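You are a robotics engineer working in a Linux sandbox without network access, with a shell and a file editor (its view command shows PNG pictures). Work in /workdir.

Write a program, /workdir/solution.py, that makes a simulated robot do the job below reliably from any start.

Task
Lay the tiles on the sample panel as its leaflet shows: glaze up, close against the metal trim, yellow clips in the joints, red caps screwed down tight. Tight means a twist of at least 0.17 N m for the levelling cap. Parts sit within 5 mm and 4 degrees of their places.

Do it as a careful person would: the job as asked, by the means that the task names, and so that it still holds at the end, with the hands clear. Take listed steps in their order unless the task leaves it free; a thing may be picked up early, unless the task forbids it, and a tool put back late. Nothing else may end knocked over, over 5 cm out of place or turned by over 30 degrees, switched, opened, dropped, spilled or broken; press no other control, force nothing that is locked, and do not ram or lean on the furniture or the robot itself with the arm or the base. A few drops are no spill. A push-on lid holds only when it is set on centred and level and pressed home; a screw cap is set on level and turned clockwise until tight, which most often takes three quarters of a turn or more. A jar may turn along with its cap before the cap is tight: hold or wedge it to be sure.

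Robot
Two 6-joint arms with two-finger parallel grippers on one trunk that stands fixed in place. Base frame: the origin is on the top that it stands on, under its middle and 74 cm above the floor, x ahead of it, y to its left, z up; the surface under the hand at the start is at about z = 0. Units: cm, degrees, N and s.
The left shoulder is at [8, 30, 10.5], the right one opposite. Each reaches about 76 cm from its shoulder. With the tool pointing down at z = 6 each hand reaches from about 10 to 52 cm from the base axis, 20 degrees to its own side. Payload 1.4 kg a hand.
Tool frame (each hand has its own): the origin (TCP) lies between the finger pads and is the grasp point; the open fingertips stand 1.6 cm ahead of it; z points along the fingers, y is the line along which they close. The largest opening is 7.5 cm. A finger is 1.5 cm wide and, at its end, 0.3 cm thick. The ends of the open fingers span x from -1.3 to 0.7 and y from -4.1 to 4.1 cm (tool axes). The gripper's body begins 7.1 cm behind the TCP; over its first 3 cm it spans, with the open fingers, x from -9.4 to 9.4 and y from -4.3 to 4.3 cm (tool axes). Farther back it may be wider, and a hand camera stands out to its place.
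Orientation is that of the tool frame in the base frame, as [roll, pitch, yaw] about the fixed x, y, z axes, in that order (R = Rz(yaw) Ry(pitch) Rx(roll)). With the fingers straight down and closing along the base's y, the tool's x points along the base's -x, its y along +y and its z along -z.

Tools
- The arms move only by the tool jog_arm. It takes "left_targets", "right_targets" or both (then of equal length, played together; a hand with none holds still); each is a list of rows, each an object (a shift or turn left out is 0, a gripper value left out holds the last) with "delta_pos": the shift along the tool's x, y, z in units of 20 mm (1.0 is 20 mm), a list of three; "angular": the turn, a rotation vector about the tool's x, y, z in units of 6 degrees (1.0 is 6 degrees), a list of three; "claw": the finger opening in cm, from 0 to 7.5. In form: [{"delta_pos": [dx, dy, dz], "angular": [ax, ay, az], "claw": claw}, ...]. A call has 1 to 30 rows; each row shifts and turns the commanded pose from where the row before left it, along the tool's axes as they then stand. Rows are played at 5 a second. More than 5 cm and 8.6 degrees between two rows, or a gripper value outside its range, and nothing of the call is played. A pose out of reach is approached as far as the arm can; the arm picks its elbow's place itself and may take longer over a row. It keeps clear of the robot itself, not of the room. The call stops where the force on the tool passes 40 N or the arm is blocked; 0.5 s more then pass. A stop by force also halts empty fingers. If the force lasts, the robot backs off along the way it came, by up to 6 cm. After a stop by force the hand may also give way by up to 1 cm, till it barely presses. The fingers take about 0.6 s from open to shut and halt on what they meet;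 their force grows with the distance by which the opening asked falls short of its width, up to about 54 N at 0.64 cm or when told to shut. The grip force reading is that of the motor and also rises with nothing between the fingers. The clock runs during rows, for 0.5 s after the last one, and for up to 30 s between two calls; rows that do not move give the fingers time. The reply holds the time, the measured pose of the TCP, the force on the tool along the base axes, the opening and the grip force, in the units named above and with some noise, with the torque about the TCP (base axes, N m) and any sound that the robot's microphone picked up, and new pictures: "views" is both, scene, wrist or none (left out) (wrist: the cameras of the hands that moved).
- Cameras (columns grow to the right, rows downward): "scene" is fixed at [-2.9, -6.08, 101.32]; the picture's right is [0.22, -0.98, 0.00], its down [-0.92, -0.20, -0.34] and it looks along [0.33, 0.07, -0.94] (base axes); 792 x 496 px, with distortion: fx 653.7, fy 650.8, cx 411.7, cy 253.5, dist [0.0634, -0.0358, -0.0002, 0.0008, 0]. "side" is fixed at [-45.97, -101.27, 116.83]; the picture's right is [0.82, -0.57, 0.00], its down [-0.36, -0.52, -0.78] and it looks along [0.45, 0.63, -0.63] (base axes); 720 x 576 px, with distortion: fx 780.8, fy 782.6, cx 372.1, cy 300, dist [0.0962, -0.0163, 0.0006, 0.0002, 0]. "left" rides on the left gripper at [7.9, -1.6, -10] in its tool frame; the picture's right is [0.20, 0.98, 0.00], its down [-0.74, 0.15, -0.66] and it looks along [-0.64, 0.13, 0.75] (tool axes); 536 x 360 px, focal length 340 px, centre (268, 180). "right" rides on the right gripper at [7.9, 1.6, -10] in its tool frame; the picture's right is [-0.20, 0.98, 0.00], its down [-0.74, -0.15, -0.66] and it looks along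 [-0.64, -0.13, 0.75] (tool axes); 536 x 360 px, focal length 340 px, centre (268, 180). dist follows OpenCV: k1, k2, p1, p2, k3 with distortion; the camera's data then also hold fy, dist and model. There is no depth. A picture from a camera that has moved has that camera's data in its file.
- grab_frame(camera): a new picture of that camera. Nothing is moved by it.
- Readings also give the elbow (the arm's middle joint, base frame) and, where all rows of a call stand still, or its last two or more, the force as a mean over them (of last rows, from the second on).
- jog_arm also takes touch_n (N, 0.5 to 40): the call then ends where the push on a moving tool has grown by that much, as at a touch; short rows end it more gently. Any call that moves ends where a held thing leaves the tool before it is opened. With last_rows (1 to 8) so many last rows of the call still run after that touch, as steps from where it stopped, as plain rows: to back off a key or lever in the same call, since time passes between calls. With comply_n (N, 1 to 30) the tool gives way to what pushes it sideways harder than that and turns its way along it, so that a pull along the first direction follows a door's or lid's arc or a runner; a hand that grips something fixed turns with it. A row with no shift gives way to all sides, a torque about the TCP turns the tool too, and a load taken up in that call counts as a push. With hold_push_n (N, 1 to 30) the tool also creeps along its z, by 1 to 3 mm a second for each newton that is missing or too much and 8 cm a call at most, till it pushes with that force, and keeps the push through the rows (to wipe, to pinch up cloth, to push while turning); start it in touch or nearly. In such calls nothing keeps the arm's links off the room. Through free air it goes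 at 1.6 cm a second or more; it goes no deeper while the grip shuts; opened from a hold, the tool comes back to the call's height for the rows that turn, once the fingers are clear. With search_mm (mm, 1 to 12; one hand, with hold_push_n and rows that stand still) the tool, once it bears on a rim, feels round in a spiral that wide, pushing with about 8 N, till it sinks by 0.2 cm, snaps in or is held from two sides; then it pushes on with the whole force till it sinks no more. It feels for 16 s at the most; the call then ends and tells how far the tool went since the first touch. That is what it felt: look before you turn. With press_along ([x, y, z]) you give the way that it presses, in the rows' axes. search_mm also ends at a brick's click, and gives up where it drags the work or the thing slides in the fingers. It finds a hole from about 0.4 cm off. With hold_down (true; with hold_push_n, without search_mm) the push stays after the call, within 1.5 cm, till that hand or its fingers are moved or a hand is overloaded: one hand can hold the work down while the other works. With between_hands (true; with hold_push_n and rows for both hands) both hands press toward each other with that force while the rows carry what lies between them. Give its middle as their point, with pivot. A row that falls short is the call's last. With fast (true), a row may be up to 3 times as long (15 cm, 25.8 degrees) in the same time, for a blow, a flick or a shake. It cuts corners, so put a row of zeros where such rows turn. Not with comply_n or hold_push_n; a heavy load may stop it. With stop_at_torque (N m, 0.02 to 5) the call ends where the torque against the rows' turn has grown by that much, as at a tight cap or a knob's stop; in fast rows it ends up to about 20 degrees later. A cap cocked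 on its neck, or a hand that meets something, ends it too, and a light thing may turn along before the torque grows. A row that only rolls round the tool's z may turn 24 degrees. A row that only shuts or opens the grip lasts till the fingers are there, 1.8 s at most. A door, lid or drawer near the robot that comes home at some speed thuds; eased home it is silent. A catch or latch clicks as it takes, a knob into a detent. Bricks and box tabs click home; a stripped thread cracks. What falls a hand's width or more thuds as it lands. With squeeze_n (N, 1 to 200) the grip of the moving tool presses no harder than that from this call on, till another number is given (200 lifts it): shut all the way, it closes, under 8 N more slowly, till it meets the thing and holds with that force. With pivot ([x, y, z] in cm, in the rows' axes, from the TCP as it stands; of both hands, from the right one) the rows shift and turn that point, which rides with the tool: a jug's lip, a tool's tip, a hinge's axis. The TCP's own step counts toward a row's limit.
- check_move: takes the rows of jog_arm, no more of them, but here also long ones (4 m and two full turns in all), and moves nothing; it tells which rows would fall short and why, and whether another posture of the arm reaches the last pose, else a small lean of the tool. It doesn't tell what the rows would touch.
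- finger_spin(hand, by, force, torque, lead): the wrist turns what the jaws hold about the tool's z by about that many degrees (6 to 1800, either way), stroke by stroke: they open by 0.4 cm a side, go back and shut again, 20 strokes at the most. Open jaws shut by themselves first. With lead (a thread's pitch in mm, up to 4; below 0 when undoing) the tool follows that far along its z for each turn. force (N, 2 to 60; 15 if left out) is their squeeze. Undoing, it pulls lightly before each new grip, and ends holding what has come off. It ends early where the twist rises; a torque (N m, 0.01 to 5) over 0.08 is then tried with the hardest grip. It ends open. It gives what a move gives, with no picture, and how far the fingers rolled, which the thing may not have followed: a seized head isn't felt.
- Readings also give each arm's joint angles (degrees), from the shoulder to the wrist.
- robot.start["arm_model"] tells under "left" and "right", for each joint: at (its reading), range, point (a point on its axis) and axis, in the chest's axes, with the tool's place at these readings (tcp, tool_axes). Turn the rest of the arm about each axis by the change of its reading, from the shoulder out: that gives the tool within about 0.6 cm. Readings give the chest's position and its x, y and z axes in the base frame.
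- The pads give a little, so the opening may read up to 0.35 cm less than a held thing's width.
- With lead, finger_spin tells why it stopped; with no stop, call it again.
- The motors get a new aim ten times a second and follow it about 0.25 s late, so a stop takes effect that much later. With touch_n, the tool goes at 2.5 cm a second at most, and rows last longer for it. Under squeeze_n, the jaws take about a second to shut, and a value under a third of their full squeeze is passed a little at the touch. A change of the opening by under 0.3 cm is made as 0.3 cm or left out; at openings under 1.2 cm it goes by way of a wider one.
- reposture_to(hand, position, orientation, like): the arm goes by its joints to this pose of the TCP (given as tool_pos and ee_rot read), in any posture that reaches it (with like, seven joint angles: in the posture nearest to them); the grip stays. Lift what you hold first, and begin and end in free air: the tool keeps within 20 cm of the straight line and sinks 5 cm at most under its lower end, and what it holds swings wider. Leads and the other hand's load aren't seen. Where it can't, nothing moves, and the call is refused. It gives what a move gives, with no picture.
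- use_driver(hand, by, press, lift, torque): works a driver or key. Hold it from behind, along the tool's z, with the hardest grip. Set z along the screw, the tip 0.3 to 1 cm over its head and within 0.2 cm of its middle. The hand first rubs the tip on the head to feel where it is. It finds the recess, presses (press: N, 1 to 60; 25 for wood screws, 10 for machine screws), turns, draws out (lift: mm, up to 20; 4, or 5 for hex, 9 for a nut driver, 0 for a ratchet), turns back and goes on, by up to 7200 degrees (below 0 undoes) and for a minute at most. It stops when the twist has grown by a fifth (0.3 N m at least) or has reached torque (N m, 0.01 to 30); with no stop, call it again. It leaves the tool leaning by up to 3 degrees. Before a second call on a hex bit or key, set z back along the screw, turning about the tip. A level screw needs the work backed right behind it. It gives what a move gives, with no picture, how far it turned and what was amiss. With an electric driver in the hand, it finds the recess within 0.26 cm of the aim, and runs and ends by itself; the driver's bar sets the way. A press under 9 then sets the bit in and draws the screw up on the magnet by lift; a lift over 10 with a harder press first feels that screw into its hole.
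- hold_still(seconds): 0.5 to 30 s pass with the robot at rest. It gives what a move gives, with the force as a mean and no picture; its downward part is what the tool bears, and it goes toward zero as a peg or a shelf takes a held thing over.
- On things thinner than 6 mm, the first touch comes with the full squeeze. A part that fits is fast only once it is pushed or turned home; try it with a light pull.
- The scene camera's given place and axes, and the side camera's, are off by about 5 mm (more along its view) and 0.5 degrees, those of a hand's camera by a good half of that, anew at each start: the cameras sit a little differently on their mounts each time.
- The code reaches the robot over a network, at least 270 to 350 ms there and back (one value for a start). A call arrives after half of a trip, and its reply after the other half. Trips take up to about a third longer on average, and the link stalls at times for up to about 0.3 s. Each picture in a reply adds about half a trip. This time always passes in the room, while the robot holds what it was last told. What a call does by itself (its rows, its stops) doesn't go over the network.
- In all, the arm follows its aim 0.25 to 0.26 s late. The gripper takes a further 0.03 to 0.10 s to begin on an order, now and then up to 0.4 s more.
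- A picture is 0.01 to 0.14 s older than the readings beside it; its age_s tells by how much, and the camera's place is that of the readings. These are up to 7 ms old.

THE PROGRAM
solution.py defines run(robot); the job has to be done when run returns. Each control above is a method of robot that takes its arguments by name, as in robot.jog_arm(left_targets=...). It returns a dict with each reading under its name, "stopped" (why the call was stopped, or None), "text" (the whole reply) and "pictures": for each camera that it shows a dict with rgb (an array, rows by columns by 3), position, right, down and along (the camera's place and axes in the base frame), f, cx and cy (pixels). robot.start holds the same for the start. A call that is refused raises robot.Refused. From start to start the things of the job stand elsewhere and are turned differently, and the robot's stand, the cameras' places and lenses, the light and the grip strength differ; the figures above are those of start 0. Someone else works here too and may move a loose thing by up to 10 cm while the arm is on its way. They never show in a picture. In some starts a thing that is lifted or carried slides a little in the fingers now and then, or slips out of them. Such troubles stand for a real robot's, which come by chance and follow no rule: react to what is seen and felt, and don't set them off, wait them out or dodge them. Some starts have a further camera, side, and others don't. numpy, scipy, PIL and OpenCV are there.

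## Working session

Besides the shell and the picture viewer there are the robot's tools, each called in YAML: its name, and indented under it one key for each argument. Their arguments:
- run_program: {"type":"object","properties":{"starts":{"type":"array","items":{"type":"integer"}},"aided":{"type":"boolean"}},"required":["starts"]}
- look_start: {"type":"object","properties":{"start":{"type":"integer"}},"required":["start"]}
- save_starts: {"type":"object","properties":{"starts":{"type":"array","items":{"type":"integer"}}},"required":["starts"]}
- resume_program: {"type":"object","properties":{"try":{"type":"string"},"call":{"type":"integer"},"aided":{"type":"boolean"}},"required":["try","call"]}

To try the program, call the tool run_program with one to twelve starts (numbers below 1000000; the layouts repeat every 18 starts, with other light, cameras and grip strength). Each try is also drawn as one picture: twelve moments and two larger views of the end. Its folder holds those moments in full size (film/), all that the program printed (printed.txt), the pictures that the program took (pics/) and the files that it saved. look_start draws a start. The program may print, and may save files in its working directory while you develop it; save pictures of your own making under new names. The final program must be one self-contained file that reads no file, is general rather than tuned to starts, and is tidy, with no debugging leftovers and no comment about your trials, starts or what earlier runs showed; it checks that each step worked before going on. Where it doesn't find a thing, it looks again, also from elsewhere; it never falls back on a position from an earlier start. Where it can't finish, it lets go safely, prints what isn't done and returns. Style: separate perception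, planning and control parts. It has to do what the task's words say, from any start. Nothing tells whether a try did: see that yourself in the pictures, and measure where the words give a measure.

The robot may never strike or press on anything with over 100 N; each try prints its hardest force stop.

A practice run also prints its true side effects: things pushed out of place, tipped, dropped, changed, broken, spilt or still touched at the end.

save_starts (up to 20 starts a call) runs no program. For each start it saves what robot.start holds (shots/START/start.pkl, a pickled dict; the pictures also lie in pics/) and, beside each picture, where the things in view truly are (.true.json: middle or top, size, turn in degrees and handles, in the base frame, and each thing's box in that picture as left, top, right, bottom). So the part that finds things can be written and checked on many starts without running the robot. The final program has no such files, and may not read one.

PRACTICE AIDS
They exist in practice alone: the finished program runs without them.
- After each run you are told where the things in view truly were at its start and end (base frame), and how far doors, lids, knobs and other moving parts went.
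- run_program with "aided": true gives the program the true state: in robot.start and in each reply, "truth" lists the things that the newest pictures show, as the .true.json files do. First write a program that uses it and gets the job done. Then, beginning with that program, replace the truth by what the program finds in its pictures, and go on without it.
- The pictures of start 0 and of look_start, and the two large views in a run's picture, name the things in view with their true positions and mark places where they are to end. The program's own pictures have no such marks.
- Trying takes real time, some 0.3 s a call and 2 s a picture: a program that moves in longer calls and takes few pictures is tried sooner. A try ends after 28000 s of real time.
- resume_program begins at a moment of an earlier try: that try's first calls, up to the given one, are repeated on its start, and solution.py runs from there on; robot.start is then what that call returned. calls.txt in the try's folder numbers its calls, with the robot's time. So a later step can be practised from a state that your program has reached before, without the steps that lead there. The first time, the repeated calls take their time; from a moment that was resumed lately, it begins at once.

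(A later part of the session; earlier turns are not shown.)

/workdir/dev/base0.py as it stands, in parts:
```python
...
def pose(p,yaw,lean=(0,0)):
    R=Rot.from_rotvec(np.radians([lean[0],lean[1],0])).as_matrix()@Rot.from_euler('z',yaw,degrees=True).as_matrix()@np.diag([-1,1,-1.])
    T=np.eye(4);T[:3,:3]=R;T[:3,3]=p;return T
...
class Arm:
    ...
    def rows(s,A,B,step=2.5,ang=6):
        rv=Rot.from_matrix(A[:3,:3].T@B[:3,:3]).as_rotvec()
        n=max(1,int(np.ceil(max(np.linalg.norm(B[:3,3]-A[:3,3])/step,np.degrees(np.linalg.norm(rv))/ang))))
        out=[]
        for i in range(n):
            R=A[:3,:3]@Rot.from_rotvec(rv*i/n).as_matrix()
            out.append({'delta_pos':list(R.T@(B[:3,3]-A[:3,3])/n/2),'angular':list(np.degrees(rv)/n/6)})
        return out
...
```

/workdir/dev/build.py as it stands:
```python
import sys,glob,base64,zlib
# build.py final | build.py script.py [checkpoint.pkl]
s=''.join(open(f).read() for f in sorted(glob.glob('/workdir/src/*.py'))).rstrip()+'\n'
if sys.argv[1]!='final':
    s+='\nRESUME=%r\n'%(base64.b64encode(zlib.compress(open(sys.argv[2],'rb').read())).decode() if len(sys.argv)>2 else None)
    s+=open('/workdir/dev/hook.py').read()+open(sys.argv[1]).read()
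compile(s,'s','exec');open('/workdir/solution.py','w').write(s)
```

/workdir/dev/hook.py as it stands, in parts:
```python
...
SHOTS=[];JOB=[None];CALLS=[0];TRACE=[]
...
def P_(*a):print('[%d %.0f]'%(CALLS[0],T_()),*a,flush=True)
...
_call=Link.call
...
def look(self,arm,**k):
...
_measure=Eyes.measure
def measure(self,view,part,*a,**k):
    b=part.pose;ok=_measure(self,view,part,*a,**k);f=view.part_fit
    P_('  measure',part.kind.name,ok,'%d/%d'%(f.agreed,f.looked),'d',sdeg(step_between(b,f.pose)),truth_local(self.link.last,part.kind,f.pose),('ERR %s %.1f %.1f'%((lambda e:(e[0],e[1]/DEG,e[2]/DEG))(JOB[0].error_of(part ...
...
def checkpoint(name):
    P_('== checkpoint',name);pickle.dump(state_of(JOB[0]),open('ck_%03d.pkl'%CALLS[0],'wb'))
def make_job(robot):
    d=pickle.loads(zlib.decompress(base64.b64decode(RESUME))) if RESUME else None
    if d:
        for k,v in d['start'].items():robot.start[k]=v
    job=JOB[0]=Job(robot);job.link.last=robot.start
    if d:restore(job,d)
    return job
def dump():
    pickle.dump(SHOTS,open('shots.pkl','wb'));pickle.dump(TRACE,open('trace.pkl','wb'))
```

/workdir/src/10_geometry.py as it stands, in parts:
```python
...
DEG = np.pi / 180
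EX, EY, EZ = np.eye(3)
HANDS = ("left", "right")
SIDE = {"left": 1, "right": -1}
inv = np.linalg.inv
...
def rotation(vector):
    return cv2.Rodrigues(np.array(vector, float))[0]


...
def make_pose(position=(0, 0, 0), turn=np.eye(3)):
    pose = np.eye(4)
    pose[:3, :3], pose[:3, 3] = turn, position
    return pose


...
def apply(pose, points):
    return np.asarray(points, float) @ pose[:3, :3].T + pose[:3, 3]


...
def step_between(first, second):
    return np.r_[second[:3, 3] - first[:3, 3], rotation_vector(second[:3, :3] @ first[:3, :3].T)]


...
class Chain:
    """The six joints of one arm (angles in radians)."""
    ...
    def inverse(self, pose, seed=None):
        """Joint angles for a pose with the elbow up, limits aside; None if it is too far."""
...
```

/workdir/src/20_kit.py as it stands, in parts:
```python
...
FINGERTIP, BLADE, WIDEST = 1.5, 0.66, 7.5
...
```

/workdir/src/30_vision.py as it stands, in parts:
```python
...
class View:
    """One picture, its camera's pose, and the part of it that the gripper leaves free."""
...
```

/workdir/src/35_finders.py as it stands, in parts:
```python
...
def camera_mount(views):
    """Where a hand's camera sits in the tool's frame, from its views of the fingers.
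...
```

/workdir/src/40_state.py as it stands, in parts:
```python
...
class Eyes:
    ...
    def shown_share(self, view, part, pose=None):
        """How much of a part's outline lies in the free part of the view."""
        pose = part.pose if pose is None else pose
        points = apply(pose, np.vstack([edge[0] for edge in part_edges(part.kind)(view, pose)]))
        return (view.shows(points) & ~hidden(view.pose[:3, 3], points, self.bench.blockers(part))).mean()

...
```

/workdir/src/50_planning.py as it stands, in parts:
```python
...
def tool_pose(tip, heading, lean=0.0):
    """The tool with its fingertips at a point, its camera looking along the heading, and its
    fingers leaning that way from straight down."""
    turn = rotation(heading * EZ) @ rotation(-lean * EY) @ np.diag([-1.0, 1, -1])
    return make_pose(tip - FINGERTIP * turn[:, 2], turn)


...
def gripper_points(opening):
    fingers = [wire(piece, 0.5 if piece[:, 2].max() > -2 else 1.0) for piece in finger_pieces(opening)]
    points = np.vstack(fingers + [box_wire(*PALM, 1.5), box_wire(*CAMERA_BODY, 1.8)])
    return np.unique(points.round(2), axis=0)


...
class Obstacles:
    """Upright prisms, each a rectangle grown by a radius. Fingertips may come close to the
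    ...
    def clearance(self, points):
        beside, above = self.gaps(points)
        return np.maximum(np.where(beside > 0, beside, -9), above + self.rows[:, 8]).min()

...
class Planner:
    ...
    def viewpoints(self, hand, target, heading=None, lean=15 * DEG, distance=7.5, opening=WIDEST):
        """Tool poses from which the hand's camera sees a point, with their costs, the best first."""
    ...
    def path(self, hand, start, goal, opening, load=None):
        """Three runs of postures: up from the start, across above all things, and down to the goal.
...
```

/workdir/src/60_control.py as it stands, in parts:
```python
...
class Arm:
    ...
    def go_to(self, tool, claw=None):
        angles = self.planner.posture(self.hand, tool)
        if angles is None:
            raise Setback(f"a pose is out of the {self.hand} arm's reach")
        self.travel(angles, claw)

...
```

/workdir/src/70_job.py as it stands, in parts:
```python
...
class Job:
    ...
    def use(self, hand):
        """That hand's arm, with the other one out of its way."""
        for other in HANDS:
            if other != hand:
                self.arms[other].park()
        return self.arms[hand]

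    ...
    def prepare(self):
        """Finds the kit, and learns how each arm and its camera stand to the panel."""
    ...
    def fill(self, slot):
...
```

View /workdir/dev/m.png

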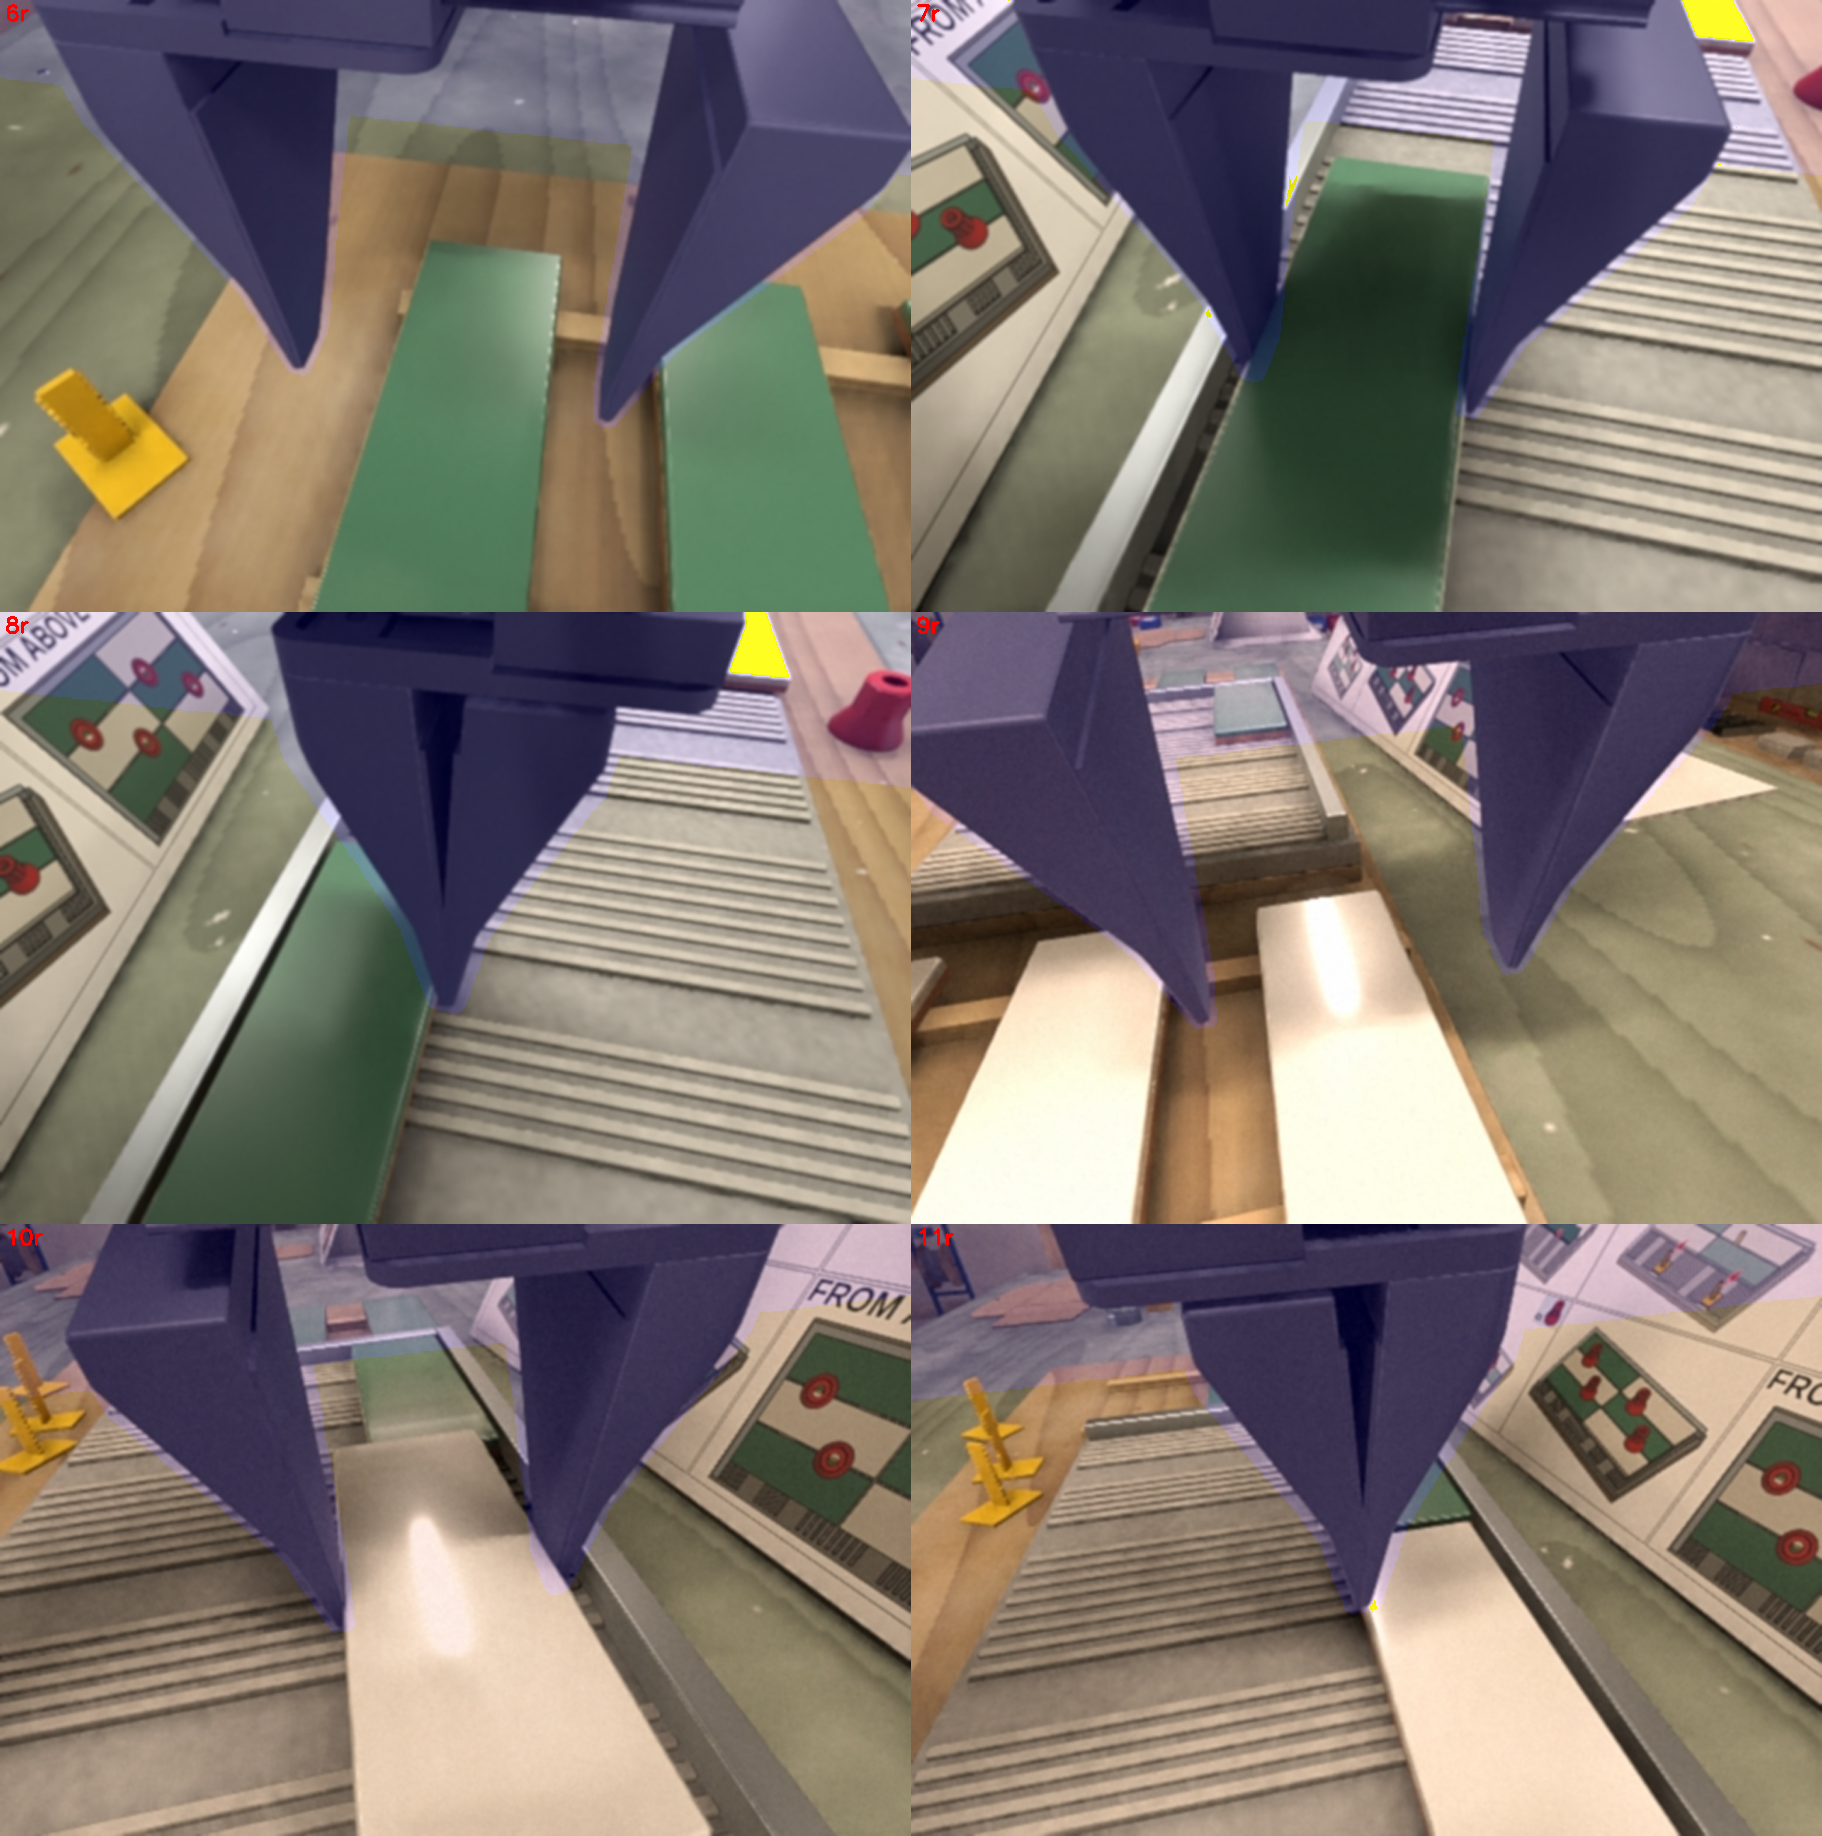

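```bash
cd /workdir && cat > dev/tr.py <<'E'
# tr.py run first last : motion trace; command change vs reading change
import pickle,sys,numpy as np
exec(open('/workdir/dev/lib.py').read())
T=pickle.load(open(sys.argv[1]+'/trace.pkl','rb'));a,b=int(sys.argv[2]),int(sys.argv[3])
def rd(r,h):
    e=np.array(r[h+'_ee_rot'])*DEG;return make_pose(r[h+'_tool_pos'],rotation(e[2]*EZ)@rotation(e[1]*EY)@rotation(e[0]*EX))
cmd={}
for e in T:
    n,c,k,r=e[:4]
    h=[x for x in('left','right') if x+'_targets' in k or k.get('hand')==x]
    if not h:
        if a<=n<=b:print(n,c,k)
        continue
    h=h[0];rows=k.get(h+'_targets',[])
    if h+'_tool_pos' not in r:continue
    if h not in cmd:cmd[h]=rd(r,h)
    else:
        for w in rows:cmd[h]=cmd[h]@make_pose(np.array(w.get('delta_pos',[0,0,0]))*2.,rotation(np.array(w.get('angular',[0,0,0]))*6*DEG))
    if len(e)>4 and e[4] is not None and rows:
        cmd[h]=e[4][h]
        for w in rows:cmd[h]=cmd[h]@make_pose(np.array(w.get('delta_pos',[0,0,0]))*2.,rotation(np.array(w.get('angular',[0,0,0]))*6*DEG))
    if a<=n<=b:
        s=step_between(rd(r,h),cmd[h])
        print(n,c[:6],h[0],len(rows),{x:y for x,y in k.items() if 'targets' not in x} or '',rows and rows[0].get('claw',''),'t',r['time'],r[h+'_tool_pos'],r[h+'_ee_rot'],'lag',s[:3],(s[3:]/DEG).round(1),'F',r[h+'_ft_force'],'T',r[h+'_torque'],'w',r[h+'_grip_width'],r[h+'_grasp_force'],r['stopped'] or '')
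        if len(sys.argv)>4:print('   ',[l for l in r['text'].split('\n') if not l.startswith(('left_','right_','time','chest','left joints','right joints'))])
E
python dev/tr.py runs/007_start0 17 61
```

```text
17 jog_ar l 11  7.2 t 43.0 [29.67, 37.36, 7.02] [-178.2, -0.3, -88.7] lag [-0.06 -0.   -0.07] [-0.2  0.1 -0. ] F [0.4, 0.2, 0.9] T [-0.03, 0.0, -0.02] w 7.18 0.1 
18 grab_frame {'camera': 'left'}
19 jog_ar l 5   t 45.5 [29.86, 37.88, 4.68] [-177.9, -0.3, -87.5] lag [-0.17 -0.14 -0.25] [-0.4  0.3 -0.2] F [0.1, 0.1, -0.2] T [-0.01, 0.02, 0.0] w 7.18 0.1 
20 jog_ar l 4   t 47.1 [29.73, 37.83, 3.24] [-177.7, -0.7, -87.6] lag [-0.15 -0.15 -0.21] [-0.3  0.6 -0.1] F [0.7, -0.6, 1.1] T [0.02, 0.01, -0.01] w 7.18 0.1 
21 jog_ar l 1  0.0 t 49.0 [29.7, 37.8, 3.12] [-177.9, -0.7, -87.6] lag [-0.12 -0.12 -0.09] [-0.3  0.4 -0.1] F [-0.7, 0.4, -0.2] T [0.05, -0.06, 0.0] w 4.95 54.2 
22 jog_ar l 4   t 50.7 [29.55, 37.71, 4.14] [-178.7, -1.1, -87.5] lag [ 0.05 -0.03  0.4 ] [ 0.2 -0.4 -0.2] F [1.5, -0.7, -2.3] T [0.02, -0.04, 0.01] w 4.95 54.0 
23 jog_ar l 30   t 57.6 [42.95, 16.49, 6.37] [179.6, 1.9, 92.2] lag [-0.06 -0.2   0.23] [-0.  -0.3 -0.6] F [-1.1, 0.1, -1.5] T [0.01, -0.01, 0.01] w 4.95 53.8 
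24 jog_ar l 1   t 58.6 [43.0, 16.47, 6.38] [179.5, 2.0, 92.1] lag [-0.11 -0.18  0.22] [ 0.1 -0.2 -0.5] F [-0.1, -0.1, -1.0] T [-0.01, -0.01, 0.01] w 4.95 53.5 
25 grab_frame {'camera': 'left'}
26 jog_ar l 6   t 61.3 [42.87, 16.73, 5.29] [179.7, 1.4, 92.0] lag [0.03 0.07 0.31] [ 0.1 -0.8 -0.3] F [0.6, -0.5, -1.2] T [-0.04, 0.01, 0.03] w 4.95 54.0 
27 jog_ar l 1   t 62.4 [42.94, 16.85, 5.19] [179.1, 1.4, 92.0] lag [0.07 0.15 0.49] [ 0.2 -0.6 -0.2] F [1.3, -1.1, -1.5] T [0.01, 0.03, 0.02] w 4.95 54.2 
28 jog_ar l 1   t 63.4 [42.88, 16.88, 5.2] [179.3, 1.4, 92.0] lag [0.19 0.22 0.64] [ 0.2 -0.7 -0.1] F [-1.3, -0.6, -2.3] T [-0.07, -0.03, 0.07] w 4.95 53.5 
29 jog_ar l 1   t 64.4 [42.98, 16.91, 5.3] [179.2, 1.7, 92.1] lag [0.2  0.27 0.69] [ 0.6 -0.7 -0.1] F [-0.6, -0.5, -1.7] T [0.01, -0.01, 0.04] w 4.95 53.9 
30 jog_ar l 4   t 66.0 [43.19, 16.88, 5.38] [178.9, 1.8, 92.1] lag [-0.01  0.3   0.15] [ 0.7 -0.4 -0.1] F [0.4, -0.7, 0.2] T [0.01, 0.0, 0.04] w 4.95 53.7 
31 jog_ar l 2   t 67.3 [43.07, 16.75, 5.23] [179.2, 2.1, 92.0] lag [-0.07 -0.07  0.11] [ 0.1 -0.  -0.2] F [-1.7, 0.1, -0.9] T [0.03, 0.02, 0.01] w 4.95 53.6 
32 jog_ar l 1  5.7 t 68.8 [43.12, 16.74, 5.23] [179.1, 2.1, 92.0] lag [-0.12 -0.06  0.11] [ 0.1  0.1 -0.2] F [0.7, 0.6, 0.6] T [0.01, -0.01, -0.01] w 5.75 0.0 
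33 jog_ar l 4   t 70.4 [43.09, 16.71, 6.79] [179.4, 2.0, 92.0] lag [-0.16 -0.16  0.2 ] [-0.3 -0.  -0.3] F [-0.8, -0.4, 0.2] T [-0.02, 0.01, -0.03] w 5.75 0.0 
34 jog_ar l 7  0.0 t 72.7 [39.43, 16.18, 6.57] [179.2, 2.0, 91.5] lag [-0.16 -0.15  0.04] [-0.2 -0.2 -0.1] F [1.1, 0.4, 0.3] T [0.0, 0.03, 0.01] w 0.0 41.6 
35 jog_ar l 4   t 74.3 [39.43, 16.2, 5.14] [178.6, 2.3, 91.8] lag [-0.15 -0.15  0.02] [ 0.  -0.  -0.2] F [0.3, -0.4, 0.3] T [-0.02, 0.01, 0.01] w 0.0 41.8 
36 jog_ar l 7   t 76.6 [40.92, 16.09, 5.33] [179.2, 2.0, 92.0] lag [ 0.4  -0.03 -0.17] [ 0.  -0.6 -0.4] F [-1.5, 0.6, 0.2] T [0.02, 0.03, -0.01] w 0.0 41.8 
37 jog_ar l 3   t 78.0 [41.45, 16.14, 5.38] [179.2, 2.0, 92.0] lag [ 0.37 -0.08 -0.22] [ 0.  -0.6 -0.4] F [-1.3, 0.1, 0.9] T [-0.01, -0.01, 0.01] w 0.0 41.7 
38 jog_ar l 8   t 80.5 [40.94, 16.18, 8.0] [179.6, 1.8, 91.9] lag [-0.13 -0.19  0.39] [-0.1 -0.4 -0. ] F [-0.7, -1.5, -0.3] T [0.0, -0.02, 0.0] w 0.0 41.2 
39 grab_frame {'camera': 'left'}
40 jog_ar l 23   t 86.7 [17.44, 51.19, 22.37] [179.8, 38.0, -118.6] lag [-0.11 -0.02 -0.06] [-0.3  0.1  0.2] F [0.3, 0.3, -0.7] T [0.0, -0.02, -0.01] w 0.0 41.4 
41 jog_ar r 15  7.2 t 90.5 [46.11, -20.26, 6.96] [177.5, 15.1, -91.7] lag [ 0.03  0.07 -0.19] [0.2 0.4 0.4] F [-0.8, 0.1, -0.3] T [0.02, -0.02, -0.03] w 7.22 0.1 
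42 grab_frame {'camera': 'right'}
43 jog_ar r 6   t 93.2 [46.07, -19.35, 4.63] [177.5, 15.6, -90.8] lag [-0.04  0.25 -0.32] [-0.   0.6  0.1] F [-1.8, -0.6, 0.4] T [0.0, -0.01, 0.0] w 7.22 0.1 
44 jog_ar r 4   t 94.8 [46.0, -18.86, 3.29] [176.9, 15.5, -91.4] lag [-0.04  0.26 -0.32] [0.  0.3 0.3] F [0.0, -0.6, -0.4] T [0.02, 0.03, -0.03] w 7.22 0.1 
45 jog_ar r 1  0.0 t 96.5 [45.96, -18.78, 3.18] [177.0, 15.5, -91.6] lag [ 0.    0.18 -0.21] [0.  0.4 0.6] F [0.1, -0.1, -0.4] T [0.04, 0.04, -0.01] w 4.95 54.2 
46 jog_ar r 4   t 98.2 [45.69, -18.84, 3.86] [176.0, 15.2, -91.8] lag [0.29 0.25 0.61] [ 0.3 -0.6  0.5] F [-0.6, 0.0, -1.8] T [0.0, 0.03, 0.0] w 4.95 54.2 
47 jog_ar r 14   t 101.8 [43.45, -0.03, 6.22] [177.2, 14.0, -91.0] lag [0.01 0.16 0.3 ] [ 0.3 -0.5 -0. ] F [1.0, 1.4, -0.6] T [0.02, 0.05, 0.06] w 4.95 53.1 
48 grab_frame {'camera': 'right'}
49 jog_ar r 6   t 104.7 [43.43, 0.37, 5.43] [177.9, 14.6, -91.3] lag [0.07 0.36 0.27] [ 0.1 -0.4  0.1] F [-0.8, -0.6, -1.0] T [-0.03, 0.0, 0.0] w 4.95 53.6 
50 jog_ar r 1   t 105.7 [43.58, 0.6, 5.45] [177.9, 14.5, -91.2] lag [-0.02  0.29  0.23] [ 0.1 -0.3  0.1] F [-3.0, -3.3, -1.7] T [0.0, 0.01, 0.02] w 4.95 53.6 
51 jog_ar r 1   t 106.8 [43.58, 0.6, 5.5] [178.0, 14.6, -91.3] lag [-0.09  0.27  0.14] [-0.  -0.2  0.3] F [3.5, 1.3, 0.2] T [-0.03, 0.04, 0.0] w 4.95 54.3 
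52 jog_ar r 1   t 108.0 [43.39, 0.62, 5.3] [177.6, 14.1, -91.2] lag [0.04 0.22 0.26] [ 0.4 -0.4  0.3] F [-1.9, -2.5, -1.3] T [0.04, -0.01, 0.03] w 4.95 53.8 
53 jog_ar r 4   t 109.7 [43.43, 0.66, 5.15] [177.8, 14.3, -91.2] lag [-0.    0.18 -0.04] [ 0.2 -0.2  0.3] F [0.7, 0.1, 0.8] T [-0.02, -0.01, -0.01] w 4.95 54.2 
54 jog_ar r 1   t 110.7 [43.45, 0.63, 5.14] [177.7, 14.3, -91.2] lag [-0.1   0.11 -0.1 ] [-0.1  0.1  0.2] F [0.5, -0.3, 1.0] T [-0.03, -0.04, 0.0] w 4.95 53.7 
55 jog_ar r 1  5.7 t 111.9 [43.42, 0.65, 5.18] [177.7, 14.3, -91.2] lag [-0.07  0.09 -0.14] [-0.1  0.1  0.2] F [-0.2, -0.2, -1.1] T [0.02, 0.02, -0.01] w 5.75 0.2 
56 jog_ar r 5   t 113.8 [43.47, 0.65, 7.04] [177.9, 14.4, -91.2] lag [-0.13  0.09 -0.17] [-0.2  0.4  0.3] F [-1.0, -1.4, -0.9] T [-0.02, 0.02, 0.01] w 5.75 0.1 
57 jog_ar r 7  0.0 t 116.0 [39.96, 1.07, 6.56] [177.4, 14.4, -91.2] lag [-0.16  0.06  0.07] [-0.1 -0.4  0.4] F [1.0, 0.1, 0.3] T [-0.01, -0.02, 0.05] w 0.0 38.6 
58 jog_ar r 4   t 117.6 [39.76, 1.05, 5.14] [177.9, 14.6, -90.8] lag [-0.04  0.06  0.16] [-0.2 -0.4  0.3] F [-1.8, -1.6, -0.5] T [0.04, -0.01, 0.0] w 0.0 39.4 
59 jog_ar r 8   t 120.1 [41.53, 1.17, 5.74] [177.9, 14.6, -90.7] lag [ 0.4   0.   -0.34] [-0.3 -0.4  0.1] F [-1.2, -0.1, -0.9] T [0.0, 0.03, -0.02] w 0.0 38.9 
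60 jog_ar r 3   t 121.5 [41.83, 1.15, 5.82] [177.9, 14.6, -90.7] lag [ 0.49  0.03 -0.42] [-0.3 -0.4  0.1] F [-1.9, 0.0, -0.5] T [-0.01, 0.0, -0.01] w 0.0 39.0 
61 jog_ar r 8   t 123.9 [41.35, 1.09, 8.98] [178.3, 15.0, -90.5] lag [-0.04  0.13 -0.01] [-0.6 -0.   0.2] F [1.2, -0.7, -0.4] T [0.01, 0.04, 0.01] w 0.0 39.0 
```

```bash
cd /workdir && cat > dev/jl.py <<'E'
import pickle,sys
exec(open('/workdir/dev/lib.py').read())
def rd(r,h):
    e=np.array(r[h+'_ee_rot'])*DEG;return make_pose(r[h+'_tool_pos'],rotation(e[2]*EZ)@rotation(e[1]*EY)@rotation(e[0]*EX))
T=pickle.load(open(sys.argv[1]+'/trace.pkl','rb'));st=pickle.load(open('shots/%d/start.pkl'%(int(sys.argv[1].split('start')[1])%18),'rb'))
ch={h:Chain(st,h) for h in HANDS};cmd={h:rd(st,h) for h in HANDS};pq={h:None for h in HANDS}
for e in T:
    n,c,k,r=e[:4]
    for h in HANDS:
        rows=k.get(h+'_targets')
        if not rows:continue
        if len(e)>4:cmd[h]=e[4][h]
        for w in rows:cmd[h]=cmd[h]@make_pose(np.array(w.get('delta_pos',[0,0,0]))*2.,rotation(np.array(w.get('angular',[0,0,0]))*6*DEG))
        q0=np.array(r[h+'_joint angles'])[ch[h].used]*DEG;q=ch[h].inverse(rd(r,h),q0);qc=ch[h].inverse(cmd[h],q0)
        if pq[h] is not None and int(sys.argv[2])<=n<=int(sys.argv[3]):print(n,h[0],'dcmd',np.clip((qc-pq[h][1])/DEG,-9,9),'dq',np.clip((q-pq[h][0])/DEG,-9,9),'lag',(qc-q)/DEG,'w',r[h+'_grip_width'])
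        pq[h]=(q,qc)
E
python dev/jl.py runs/007_start0 1 63
```

```text
4 r dcmd [-9.    9.   -9.    9.    8.95  9.  ] dq [-9.  9. -9.  9.  9.  9.] lag [-0.18  0.4  -0.42  0.02  0.21  0.06] w 7.5
6 r dcmd [-9. -9.  9. -9. -9. -9.] dq [-9. -9.  9. -9. -9. -9.] lag [-0.19 -0.19 -0.17  0.17 -0.3  -0.22] w 4.0
8 r dcmd [ 8.07  5.07 -9.    9.    9.    9.  ] dq [ 7.59  4.65 -9.    9.    9.    9.  ] lag [ 0.28  0.23 -0.2   0.15  0.18  0.04] w 2.0
10 r dcmd [ 9. -9.  9. -9. -9. -9.] dq [ 9. -9.  9. -9. -9. -9.] lag [ 0.31 -0.29  0.32 -0.24 -0.06 -0.07] w 2.0
11 l dcmd [ 9.    9.   -5.17 -2.3   3.21  9.  ] dq [ 9.    9.   -4.65 -2.54  2.95  9.  ] lag [ 0.06  0.35 -0.31  0.02  0.15 -0.03] w 7.5
13 l dcmd [-0.83  6.32 -7.44  1.25 -9.   -9.  ] dq [-0.53  6.4  -7.64  1.3  -9.   -9.  ] lag [-0.25  0.27 -0.11 -0.04 -0.3  -0.08] w 4.0
15 l dcmd [-7.92  3.06 -4.15  9.    7.89  9.  ] dq [-8.07  3.05 -3.85  9.    7.34  9.  ] lag [-0.1   0.27 -0.41  0.21  0.24  0.64] w 2.0
17 l dcmd [-9.   -9.    9.   -9.    0.49  9.  ] dq [-9.  -9.   9.  -9.   0.8  9. ] lag [-0.28  0.02  0.06 -0.22 -0.07 -0.05] w 7.18
19 l dcmd [-0.91  2.04  4.01 -6.05 -0.27  0.16] dq [-0.97  1.94  3.64 -5.85 -0.12  0.24] lag [-0.23  0.11  0.43 -0.41 -0.21 -0.12] w 7.18
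20 l dcmd [-0.09  1.13  2.3  -3.22 -0.17 -0.1 ] dq [-0.32  0.93  2.64 -3.57 -0.46 -0.4 ] lag [ 0.    0.31  0.09 -0.07  0.08  0.18] w 7.18
21 l dcmd [-0.  0. -0. -0. -0. -0.] dq [ 0.08  0.18  0.1  -0.11  0.09  0.08] lag [-0.08  0.14 -0.02  0.04 -0.01  0.11] w 4.95
22 l dcmd [ 0.   -1.26 -2.39  3.64 -0.    0.  ] dq [ 0.01 -0.44 -1.99  3.32 -0.01  0.09] lag [-0.08 -0.68 -0.42  0.36 -0.01  0.01] w 4.95
23 l dcmd [ 9.    9.   -9.    9.    0.46 -9.  ] dq [ 9.    9.   -9.    9.    0.05 -9.  ] lag [ 0.12 -0.34 -0.05 -0.1   0.4  -0.23] w 4.95
24 l dcmd [ 0. -0. -0.  0. -0.  0.] dq [-0.02 -0.02  0.   -0.11 -0.05 -0.11] lag [ 0.13 -0.32 -0.05  0.01  0.44 -0.11] w 4.95
26 l dcmd [-0.36 -0.17  2.64 -2.46  0.73 -0.31] dq [-0.07  0.23  2.23 -2.    0.44 -0.18] lag [-0.16 -0.72  0.36 -0.44  0.74 -0.25] w 4.95
27 l dcmd [-0.23 -0.3   0.3  -0.35  0.23 -0.11] dq [-0.08 -0.45  0.94 -1.02  0.27 -0.07] lag [-0.31 -0.56 -0.27  0.22  0.7  -0.28] w 4.95
28 l dcmd [-0.17  0.07 -0.46  0.47  0.02 -0.04] dq [-0.04  0.01 -0.05  0.21 -0.09 -0.04] lag [-0.43 -0.51 -0.68  0.48  0.81 -0.28] w 4.95
29 l dcmd [-0.13  0.06 -0.42  0.3   0.09 -0.01] dq [-0.19 -0.06 -0.17  0.02 -0.22 -0.09] lag [-0.37 -0.39 -0.93  0.75  1.12 -0.21] w 4.95
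30 l dcmd [ 0.    0.15  0.81 -0.95 -0.    0.  ] dq [-0.07  0.14 -0.41 -0.04  0.04 -0.06] lag [-0.31 -0.38  0.29 -0.16  1.08 -0.15] w 4.95
31 l dcmd [ 0.31  0.38 -0.29  0.16 -1.08  0.15] dq [ 0.07  0.03  0.25 -0.14 -0.4  -0.02] lag [-0.07 -0.03 -0.24  0.14  0.4   0.02] w 4.95
32 l dcmd [ 0.  0. -0.  0. -0. -0.] dq [ 0.    0.03 -0.04 -0.07  0.05  0.  ] lag [-0.08 -0.06 -0.2   0.22  0.36  0.02] w 5.75
33 l dcmd [ 0.08 -0.46 -3.12  3.62 -0.36 -0.02] dq [ 0.04 -0.16 -3.31  3.78 -0.04  0.03] lag [-0.04 -0.35 -0.02  0.06  0.05 -0.03] w 5.75
34 l dcmd [ 3.19 -7.2   9.   -4.72  0.32  2.9 ] dq [ 3.12 -7.19  9.   -4.21  0.17  2.63] lag [ 0.03 -0.37  0.4  -0.45  0.2   0.24] w 0.0
35 l dcmd [ 0.03  0.26  2.98 -3.66  0.2   0.24] dq [-0.03 -0.01  3.29 -3.96  0.04  0.3 ] lag [ 0.08 -0.09  0.08 -0.15  0.36  0.18] w 0.0
36 l dcmd [-1.33  4.14 -6.02  2.1   0.15 -1.43] dq [-0.9   3.58 -5.63  2.73 -0.06 -0.72] lag [-0.35  0.46 -0.3  -0.79  0.56 -0.53] w 0.0
37 l dcmd [-0.32  0.98 -1.47  0.49 -0.   -0.32] dq [-0.41  0.99 -1.6   0.62 -0.01 -0.41] lag [-0.25  0.44 -0.18 -0.92  0.57 -0.43] w 0.0
38 l dcmd [ 0.66 -2.4  -3.84  6.72 -0.22  0.95] dq [ 0.28 -1.41 -3.87  5.73 -0.01  0.17] lag [ 0.12 -0.54 -0.15  0.07  0.37  0.35] w 0.0
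40 l dcmd [-9.   -9.    9.   -8.7   1.02  9.  ] dq [-9.   -9.    9.   -8.66  1.5   9.  ] lag [-0.46 -0.19  0.17  0.02 -0.11  0.11] w 0.0
41 r dcmd [-9.  9. -9.  9. -9. -9.] dq [-9.  9. -9.  9. -9. -9.] lag [-0.18  0.22 -0.05  0.06 -0.37 -0.36] w 7.22
43 r dcmd [ 1.35  0.97  4.06 -5.15 -0.32  0.81] dq [ 1.03  0.77  4.09 -5.03 -0.48  0.15] lag [ 0.14  0.42 -0.08 -0.06 -0.22  0.3 ] w 7.22
44 r dcmd [ 0.66  0.89  1.66 -2.5  -0.    0.93] dq [ 0.64  1.11  1.32 -2.14 -0.03  1.12] lag [ 0.17  0.2   0.26 -0.42 -0.19  0.1 ] w 7.22
45 r dcmd [-0. -0.  0. -0. -0.  0.] dq [ 0.13 -0.13  0.46 -0.52  0.04  0.37] lag [ 0.04  0.33 -0.19  0.1  -0.22 -0.26] w 4.95
46 r dcmd [ 0.   -0.52 -2.61  3.12  0.   -0.  ] dq [ 0.02  0.13 -1.73  2.63  0.01 -0.04] lag [ 0.02 -0.32 -1.06  0.59 -0.23 -0.22] w 4.95
47 r dcmd [ 9.    9.   -9.    9.    3.44  9.  ] dq [ 9.    9.   -9.    9.    3.11  9.  ] lag [ 0.03 -0.72  0.4  -0.53  0.11  0.33] w 4.95
49 r dcmd [ 0.53 -0.29  2.44 -3.08  0.16  0.85] dq [ 0.37 -1.3   4.21 -4.    0.08  0.86] lag [ 0.19  0.29 -1.37  0.39  0.18  0.32] w 4.95
50 r dcmd [ 0.13  0.85 -1.51  0.79  0.05 -0.01] dq [ 0.13  1.24 -2.31  1.14  0.08  0.02] lag [ 0.19 -0.1  -0.57  0.05  0.16  0.29] w 4.95
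51 r dcmd [ 0.02 -0.18  0.42 -0.16 -0.01 -0.02] dq [-0.01 -0.25  0.34 -0.26  0.    0.12] lag [ 0.22 -0.03 -0.5   0.15  0.14  0.15] w 4.95
52 r dcmd [ 0.03  0.04  0.11  0.07 -0.01 -0.12] dq [ 0.21  0.45 -0.38  0.55  0.13 -0.01] lag [ 0.04 -0.44 -0.01 -0.33 -0.01  0.04] w 4.95
53 r dcmd [-0.   -0.26  1.5  -1.24 -0.    0.  ] dq [-0.   -0.36  1.01 -0.94 -0.02  0.05] lag [ 0.04 -0.34  0.48 -0.64  0.02 -0.01] w 4.95
54 r dcmd [-0.04  0.34 -0.48  0.64 -0.02  0.01] dq [-0.06  0.12 -0.21  0.17 -0.07 -0.08] lag [ 0.06 -0.12  0.2  -0.17  0.07  0.08] w 4.95
55 r dcmd [-0.  0. -0.  0.  0. -0.] dq [ 0.04 -0.03 -0.04  0.06  0.01  0.04] lag [ 0.02 -0.09  0.24 -0.23  0.07  0.04] w 5.75
56 r dcmd [-0.02  1.63 -7.25  5.7  -0.07 -0.04] dq [-0.02  1.31 -6.71  5.18  0.05  0.02] lag [ 0.02  0.23 -0.3   0.29 -0.05 -0.02] w 5.75
57 r dcmd [ 3.15 -9.    9.   -9.    0.44  2.94] dq [ 3.   -9.    9.   -9.    0.08  2.96] lag [ 0.17 -0.74  0.91 -0.58  0.31 -0.04] w 0.0
58 r dcmd [ 0.17 -0.89  4.56 -4.09  0.31 -0.04] dq [ 0.22 -1.28  5.44 -4.63  0.17 -0.08] lag [ 0.12 -0.36  0.03 -0.04  0.45  0.01] w 0.0
59 r dcmd [-1.71  5.69 -9.    4.9  -0.18 -1.62] dq [-1.32  4.73 -9.    5.21 -0.21 -1.43] lag [-0.27  0.61 -0.54 -0.34  0.47 -0.18] w 0.0
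60 r dcmd [-0.3   1.13 -2.04  0.97 -0.06 -0.3 ] dq [-0.25  0.83 -1.66  0.89 -0.04 -0.26] lag [-0.31  0.91 -0.92 -0.27  0.45 -0.22] w 0.0
61 r dcmd [ 0.82 -0.83 -6.7   7.37  0.06  0.62] dq [ 0.31 -0.61 -6.15  6.16 -0.01  0.22] lag [ 0.2   0.69 -1.47  0.94  0.52  0.17] w 0.0
63 r dcmd [ 9. -9.  9. -9.  9.  9.] dq [ 9. -9.  9. -9.  9.  9.] lag [ 0.38 -0.16  0.11 -0.16  0.67  0.22] w 0.0
```

```bash
cd /workdir && cat > dev/ed.py <<'E'
import glob
def rep(old,new,count=1):
    hits=[f for f in sorted(glob.glob('/workdir/src/*.py'))+['/workdir/dev/hook.py'] if old in open(f).read()]
    assert len(hits)==1,(hits,old[:80])
    s=open(hits[0]).read();assert count==0 or s.count(old)==count,(s.count(old),old[:80]);open(hits[0],'w').write(s.replace(old,new))
E
python - <<'E'
import sys;sys.path.insert(0,'dev')
from ed import rep
rep("""        return self.PARKED * (-SIDE[hand], 1, 1, 1, 1, 1)""","""        return self.PARKED * (SIDE[hand] * np.sign(self.chains[hand].axes[0, 2]), 1, 1, 1, 1, 1)""")
rep('''        self.robot, self.readings = robot, dict(robot.start)
''','''        self.robot, self.readings, self.tools = robot, {}, {}
        self.take_in(robot.start)

    def take_in(self, reply):
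        self.readings.update(reply)
        for hand in HANDS:
            if f"{hand}_ee_rot" in reply:
                roll, pitch, yaw = np.array(reply[f"{hand}_ee_rot"]) * DEG
                turn = rotation(yaw * EZ) @ rotation(pitch * EY) @ rotation(roll * EX)
                self.tools[hand] = make_pose(reply[f"{hand}_tool_pos"], turn)
''')
rep('''        self.readings.update(reply)
        return reply
''','''        self.take_in(reply)
        return reply
''')
rep('''        roll, pitch, yaw = np.array(self.link.readings[f"{self.hand}_ee_rot"]) * DEG
        return make_pose(self.link.readings[f"{self.hand}_tool_pos"],
                         rotation(yaw * EZ) @ rotation(pitch * EY) @ rotation(roll * EX))
''','''        return self.link.tools[self.hand]
''')
rep('''        self.finger_views, self.mounts = {}, {}

    def learn_mount(self, arm, picture):
        view = View(picture, arm.opening)
        view.pose = inv(arm.reading) @ view.pose
        views = self.finger_views.setdefault(arm.hand, [])
        views.append(view)
        for other in views:
            other.pose = view.pose
        mount = camera_mount(views)
        if mount is not None or arm.hand not in self.mounts:
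            self.mounts[arm.hand] = view.pose if mount is None else mount
''','''        pictures = link.robot.start["pictures"]
        self.given_mounts = {hand: inv(link.tools[hand]) @ View(pictures[hand]).pose for hand in HANDS}
        self.mounts, self.finger_views = dict(self.given_mounts), {hand: [] for hand in HANDS}

    def learn_mount(self, arm, picture):
        view = View(picture, arm.opening)
        view.pose = self.given_mounts[arm.hand]
        self.finger_views[arm.hand].append(view)
        mount = camera_mount(self.finger_views[arm.hand])
        if mount is not None:
            self.mounts[arm.hand] = mount
''')
rep('''        view = View(picture, arm.opening)
        view.pose = self.mounts[arm.hand]
''','''        view = View(picture, arm.opening)
        self.link.tools[arm.hand] = view.pose @ inv(self.given_mounts[arm.hand])
        view.pose = self.mounts[arm.hand]
''')
rep("""    CALLS[0]+=1;r=_call(self,control,**k)""","""    CALLS[0]+=1;cm={h:a.command for h,a in JOB[0].arms.items()};r=_call(self,control,**k)""")
rep("""if a not in('pictures',)}))""","""if a not in('pictures',)},cm))""")
rep("""    if d:
        for k,v in d['start'].items():robot.start[k]=v
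""","""    if d:
        for k,v in d['start'].items():robot.start[k]=v
        if 'left' not in (robot.start.get('pictures') or {}) or 'right' not in robot.start['pictures']:
            robot.start['pictures']={h:dict(rgb=np.zeros((9,9,3)),f=1,cx=0,cy=0,right=EX,down=EY,along=EZ,position=EX) for h in HANDS}
        for k,v in d['readings'].items():robot.start.setdefault(k,v)
""")
rep("""board=b.board,mounts=job.eyes.mounts,""","""board=b.board,mounts=job.eyes.mounts,given=job.eyes.given_mounts,readings={k:v for k,v in job.link.readings.items() if k not in('pictures','truth')},""")
rep("""job.start0=d['start']
""","""job.start0=d['start'];job.eyes.given_mounts=d['given']
""")
rep("""    f=getattr(v,'panel_fit',None)""","""    rec['after']=rec['parts'];f=getattr(v,'panel_fit',None)""")
rep("""    b=part.pose;ok=_measure(self,view,part,*a,**k);f=view.part_fit
""","""    b=part.pose;ok=_measure(self,view,part,*a,**k);f=view.part_fit;SHOTS[-1]['after']=[(p.kind.name,p.pose.copy(),p.sure,p.slot is not None,p.held) for p in self.bench.parts]
""")
E
cat > dev/x1.py <<'E'
def survey(job,arm,target,heads,dist=7.5):
    for hd,ln in heads:
        o=job.planner.viewpoints(arm.hand,apply(job.bench.panel,target),hd*DEG,ln*DEG,dist)
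        if o:arm.go_to(o[0][1],claw=WIDEST);yield job.eyes.look(arm)
def run(robot):
    job=make_job(robot)
    try:
        job.prepare();checkpoint('prepared')
        for slot in job.slots[:4]:
            job.fill(slot);checkpoint(str(slot))
        arm=job.use('left')
        for tgt in ((-4,-7,4),(-4,-17,4)):
          for v in survey(job,arm,tgt,((0,15),(80,15),(-80,15),(-130,0),(-30,30))):
            for s in job.slots[:4]:
                if job.eyes.shown_share(v,s.part)>.4:job.eyes.measure(v,s.part,.45)
        arm.go_to(tool_pose(np.array([24,30,9.]),60*DEG))
        for tip,hd,ln in (((18,32,3),90,0),((18,32,3),45,0),((16,30,3),90,0),((14,30,3),90,0),((18,30,3),0,0),((21,30,3),0,0),((18,30,3),0,-24),((12,30,3),90,0)):
            T=tool_pose(np.array(tip,float),hd*DEG,ln*DEG);st=step_between(np.eye(4),inv(arm.command)@T)
            r=robot.check_move(left_targets=[{'delta_pos':(st[:3]/2).tolist(),'angular':(st[3:]/6/DEG).tolist()}])
            q=arm.chain.inverse(T);P_(tip,hd,ln,None if q is None else q/DEG,'%.1f'%Obstacles(job.bench,job.bench.parts).clearance(apply(T,gripper_points(3.0))),r['text'][:260],[k for k in r if k!='text'] if hd==45 else '')
    except Exception:traceback.print_exc(file=sys.stdout)
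    dump()
E
python dev/build.py dev/x1.py
```

```text
(no output)
```

run_program:
  starts: [0]
  aided: true

```text
start 0: the program ran to its end; ended at 136 s after 61 calls; force stops 0; side effects: none; picture: runs/008_start0/film.png
truly, at the start (base frame, cm): tile sample panel middle [38.5, 9.5, 2.7], turned -90.0 degrees; green brick tile middle [46.0, 37.0, 2.2], turned -90.0 degrees; white brick tile middle [46.0, -18.0, 2.2], turned -90.0 degrees; white brick tile middle [37.8, -18.0, 2.2], turned -90.0 degrees; green brick tile middle [37.8, 37.0, 2.2], turned -90.0 degrees; green brick tile middle [29.6, 37.0, 2.2], turned -90.0 degrees; white brick tile middle [29.6, -18.0, 2.2], turned -90.0 degrees; levelling clip middle [19.6, 35.0, 2.9], turned 61.0 degrees; levelling clip middle [23.0, 27.5, 2.9], turned -90.0 degrees; levelling clip middle [24.2, 22.5, 2.9], turned -28.0 degrees; levelling clip middle [17.9, 17.9, 2.5], turned 113.0 degrees; levelling cap middle [18.3, 5.3, 2.1], turned -112.0 degrees; levelling cap middle [18.7, -2.3, 2.2], turned -138.0 degrees; levelling cap middle [23.0, -8.5, 2.4], turned -90.0 degrees; levelling cap middle [11.9, -15.2, 1.5], turned 164.0 degrees; tile sample kit board middle [34.5, 9.5, 0.9], turned -90.0 degrees
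truly, at the end (base frame, cm): tile sample panel middle [38.5, 9.5, 2.7], turned -90.0 degrees; green brick tile middle [46.0, 37.0, 2.2], turned -90.0 degrees; white brick tile middle [44.3, 1.9, 3.9], turned -90.0 degrees; white brick tile middle [37.8, -18.0, 2.2], turned -90.0 degrees; green brick tile middle [37.8, 37.0, 2.2], turned -90.0 degrees; green brick tile middle [44.4, 17.2, 3.9], turned 90.0 degrees; white brick tile middle [29.6, -18.0, 2.2], turned -90.0 degrees; levelling clip middle [19.6, 35.0, 2.9], turned 61.0 degrees; levelling clip middle [23.0, 27.5, 2.9], turned -90.0 degrees; levelling clip middle [24.2, 22.5, 2.9], turned -28.0 degrees; levelling clip middle [17.9, 17.9, 2.5], turned 113.0 degrees; levelling cap middle [18.3, 5.3, 2.1], turned -112.0 degrees; levelling cap middle [18.7, -2.3, 2.2], turned -138.0 degrees; levelling cap middle [23.0, -8.5, 2.4], turned -90.0 degrees; levelling cap middle [11.9, -15.2, 1.5], turned 164.0 degrees; wax tin middle [23.0, 73.5, 1.0], turned -90.0 degrees
 green tile True 76/92 d [ 0.16  0.27 -0.21 -0.04 -0.01  1.02] est-true [ 0.15  0.46 -0.23] true [-17.6  12.2   2.2] yaw -90 tilt 0 
[25 64] look#7 l panel 159/177  corr [0.1  0.15 0.   0.08 0.39 0.21] | held 53/57 d [-0.09  0.03  0.03 -0.29 -0.8   0.83] est-true [ 0.17 -0.28 -0.17] true [-3.9 -7.8  5.5] yaw 90 tilt 1
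[29 70]   relax lag [ 0.25  0.43  0.36  0.88 -0.9   0.17] F [0.0, -0.8, -0.9] load at [-3.74 -7.72  3.47]
[36 82]   advance short 0.01 lag [ 0.75 -0.07 -0.26 -0.35 -0.98  0.12] F [-2.2, 1.0, -0.4]
[38 85] look#8 l panel 307/313  corr [ 0.14  0.   -0.01  0.26 -0.03  0.11]
[38 85]   measure green tile True 50/57 d [-0.07 -0.01  0.36  0.32 -1.92  0.11] est-true [ 0.15 -0.21  0.36] true [-2.8 -7.6  3.9] yaw 90 tilt 0 ERR [-0.03 -0.21  0.36] 0.1 1.9
[38 85] == checkpoint green tile of row 1, left
[41 96] look#9 r
[41 96]   measure white tile True 99/100 d [-0.04  0.83 -0.13  0.22  0.07  0.66] est-true [ 0.1   0.39 -0.15] true [ -1.2 -42.8   2.2] yaw -90 tilt 0 
[47 108] look#10 r panel 159/201  corr [-0.03 -0.1  -0.26 -0.15  0.14  0.01] | held 62/64 d [ 0.25  0.   -0.19  0.15 -0.26  0.11] est-true [0.14 0.09 0.04] true [ -4.1 -24.    5. ] yaw -90 tilt 1
[51 114]   relax lag [ 0.11  0.24  0.02  0.05 -0.31  0.05] F [1.7, -0.5, 1.8] load at [ -3.84 -22.88   3.53]
[58 126]   advance short -0.07 lag [ 0.53 -0.08 -0.44 -0.03 -0.6   0.26] F [-2.2, -0.8, 0.0]
[60 129] look#11 r panel 289/323  corr [ 0.06  0.09  0.07 -0.04  0.03 -0.1 ]
[60 129]   measure white tile True 56/70 d [-0.15  0.05 -0.29  0.01  0.06  0.16] est-true [ 0.27 -0.03 -0.29] true [ -2.9 -22.9   3.9] yaw -90 tilt 0 ERR [-0.03 -0.03 -0.29] -0.2 0.1
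[60 129] == checkpoint white tile of row 1, right
Traceback (most recent call last):
  File "solution.py", line 1951, in run
    job.fill(slot);checkpoint(str(slot))
    ~~~~~~~~^^^^^^
  File "solution.py", line 1850, in fill
    arm = self.fetch(slot)
  File "solution.py", line 1719, in fetch
    self.inspect(unsure[0])
    ~~~~~~~~~~~~^^^^^^^^^^^
  File "solution.py", line 1703, in inspect
    arm.go_to(tool, claw=WIDEST)
    ~~~~~~~~~^^^^^^^^^^^^^^^^^^^
  File "solution.py", line 1626, in go_to
    self.travel(angles, claw)
    ~~~~~~~~~~~^^^^^^^^^^^^^^
  File "solution.py", line 1613, in travel
    runs = self.planner.path(self.hand, self.angles if start is None else start, goal, max(self.opening, claw or 0), load)
  File "solution.py", line 1457, in path
    raise Setback("no clear path is found")
<run_path>.Setback: no clear path is found
```

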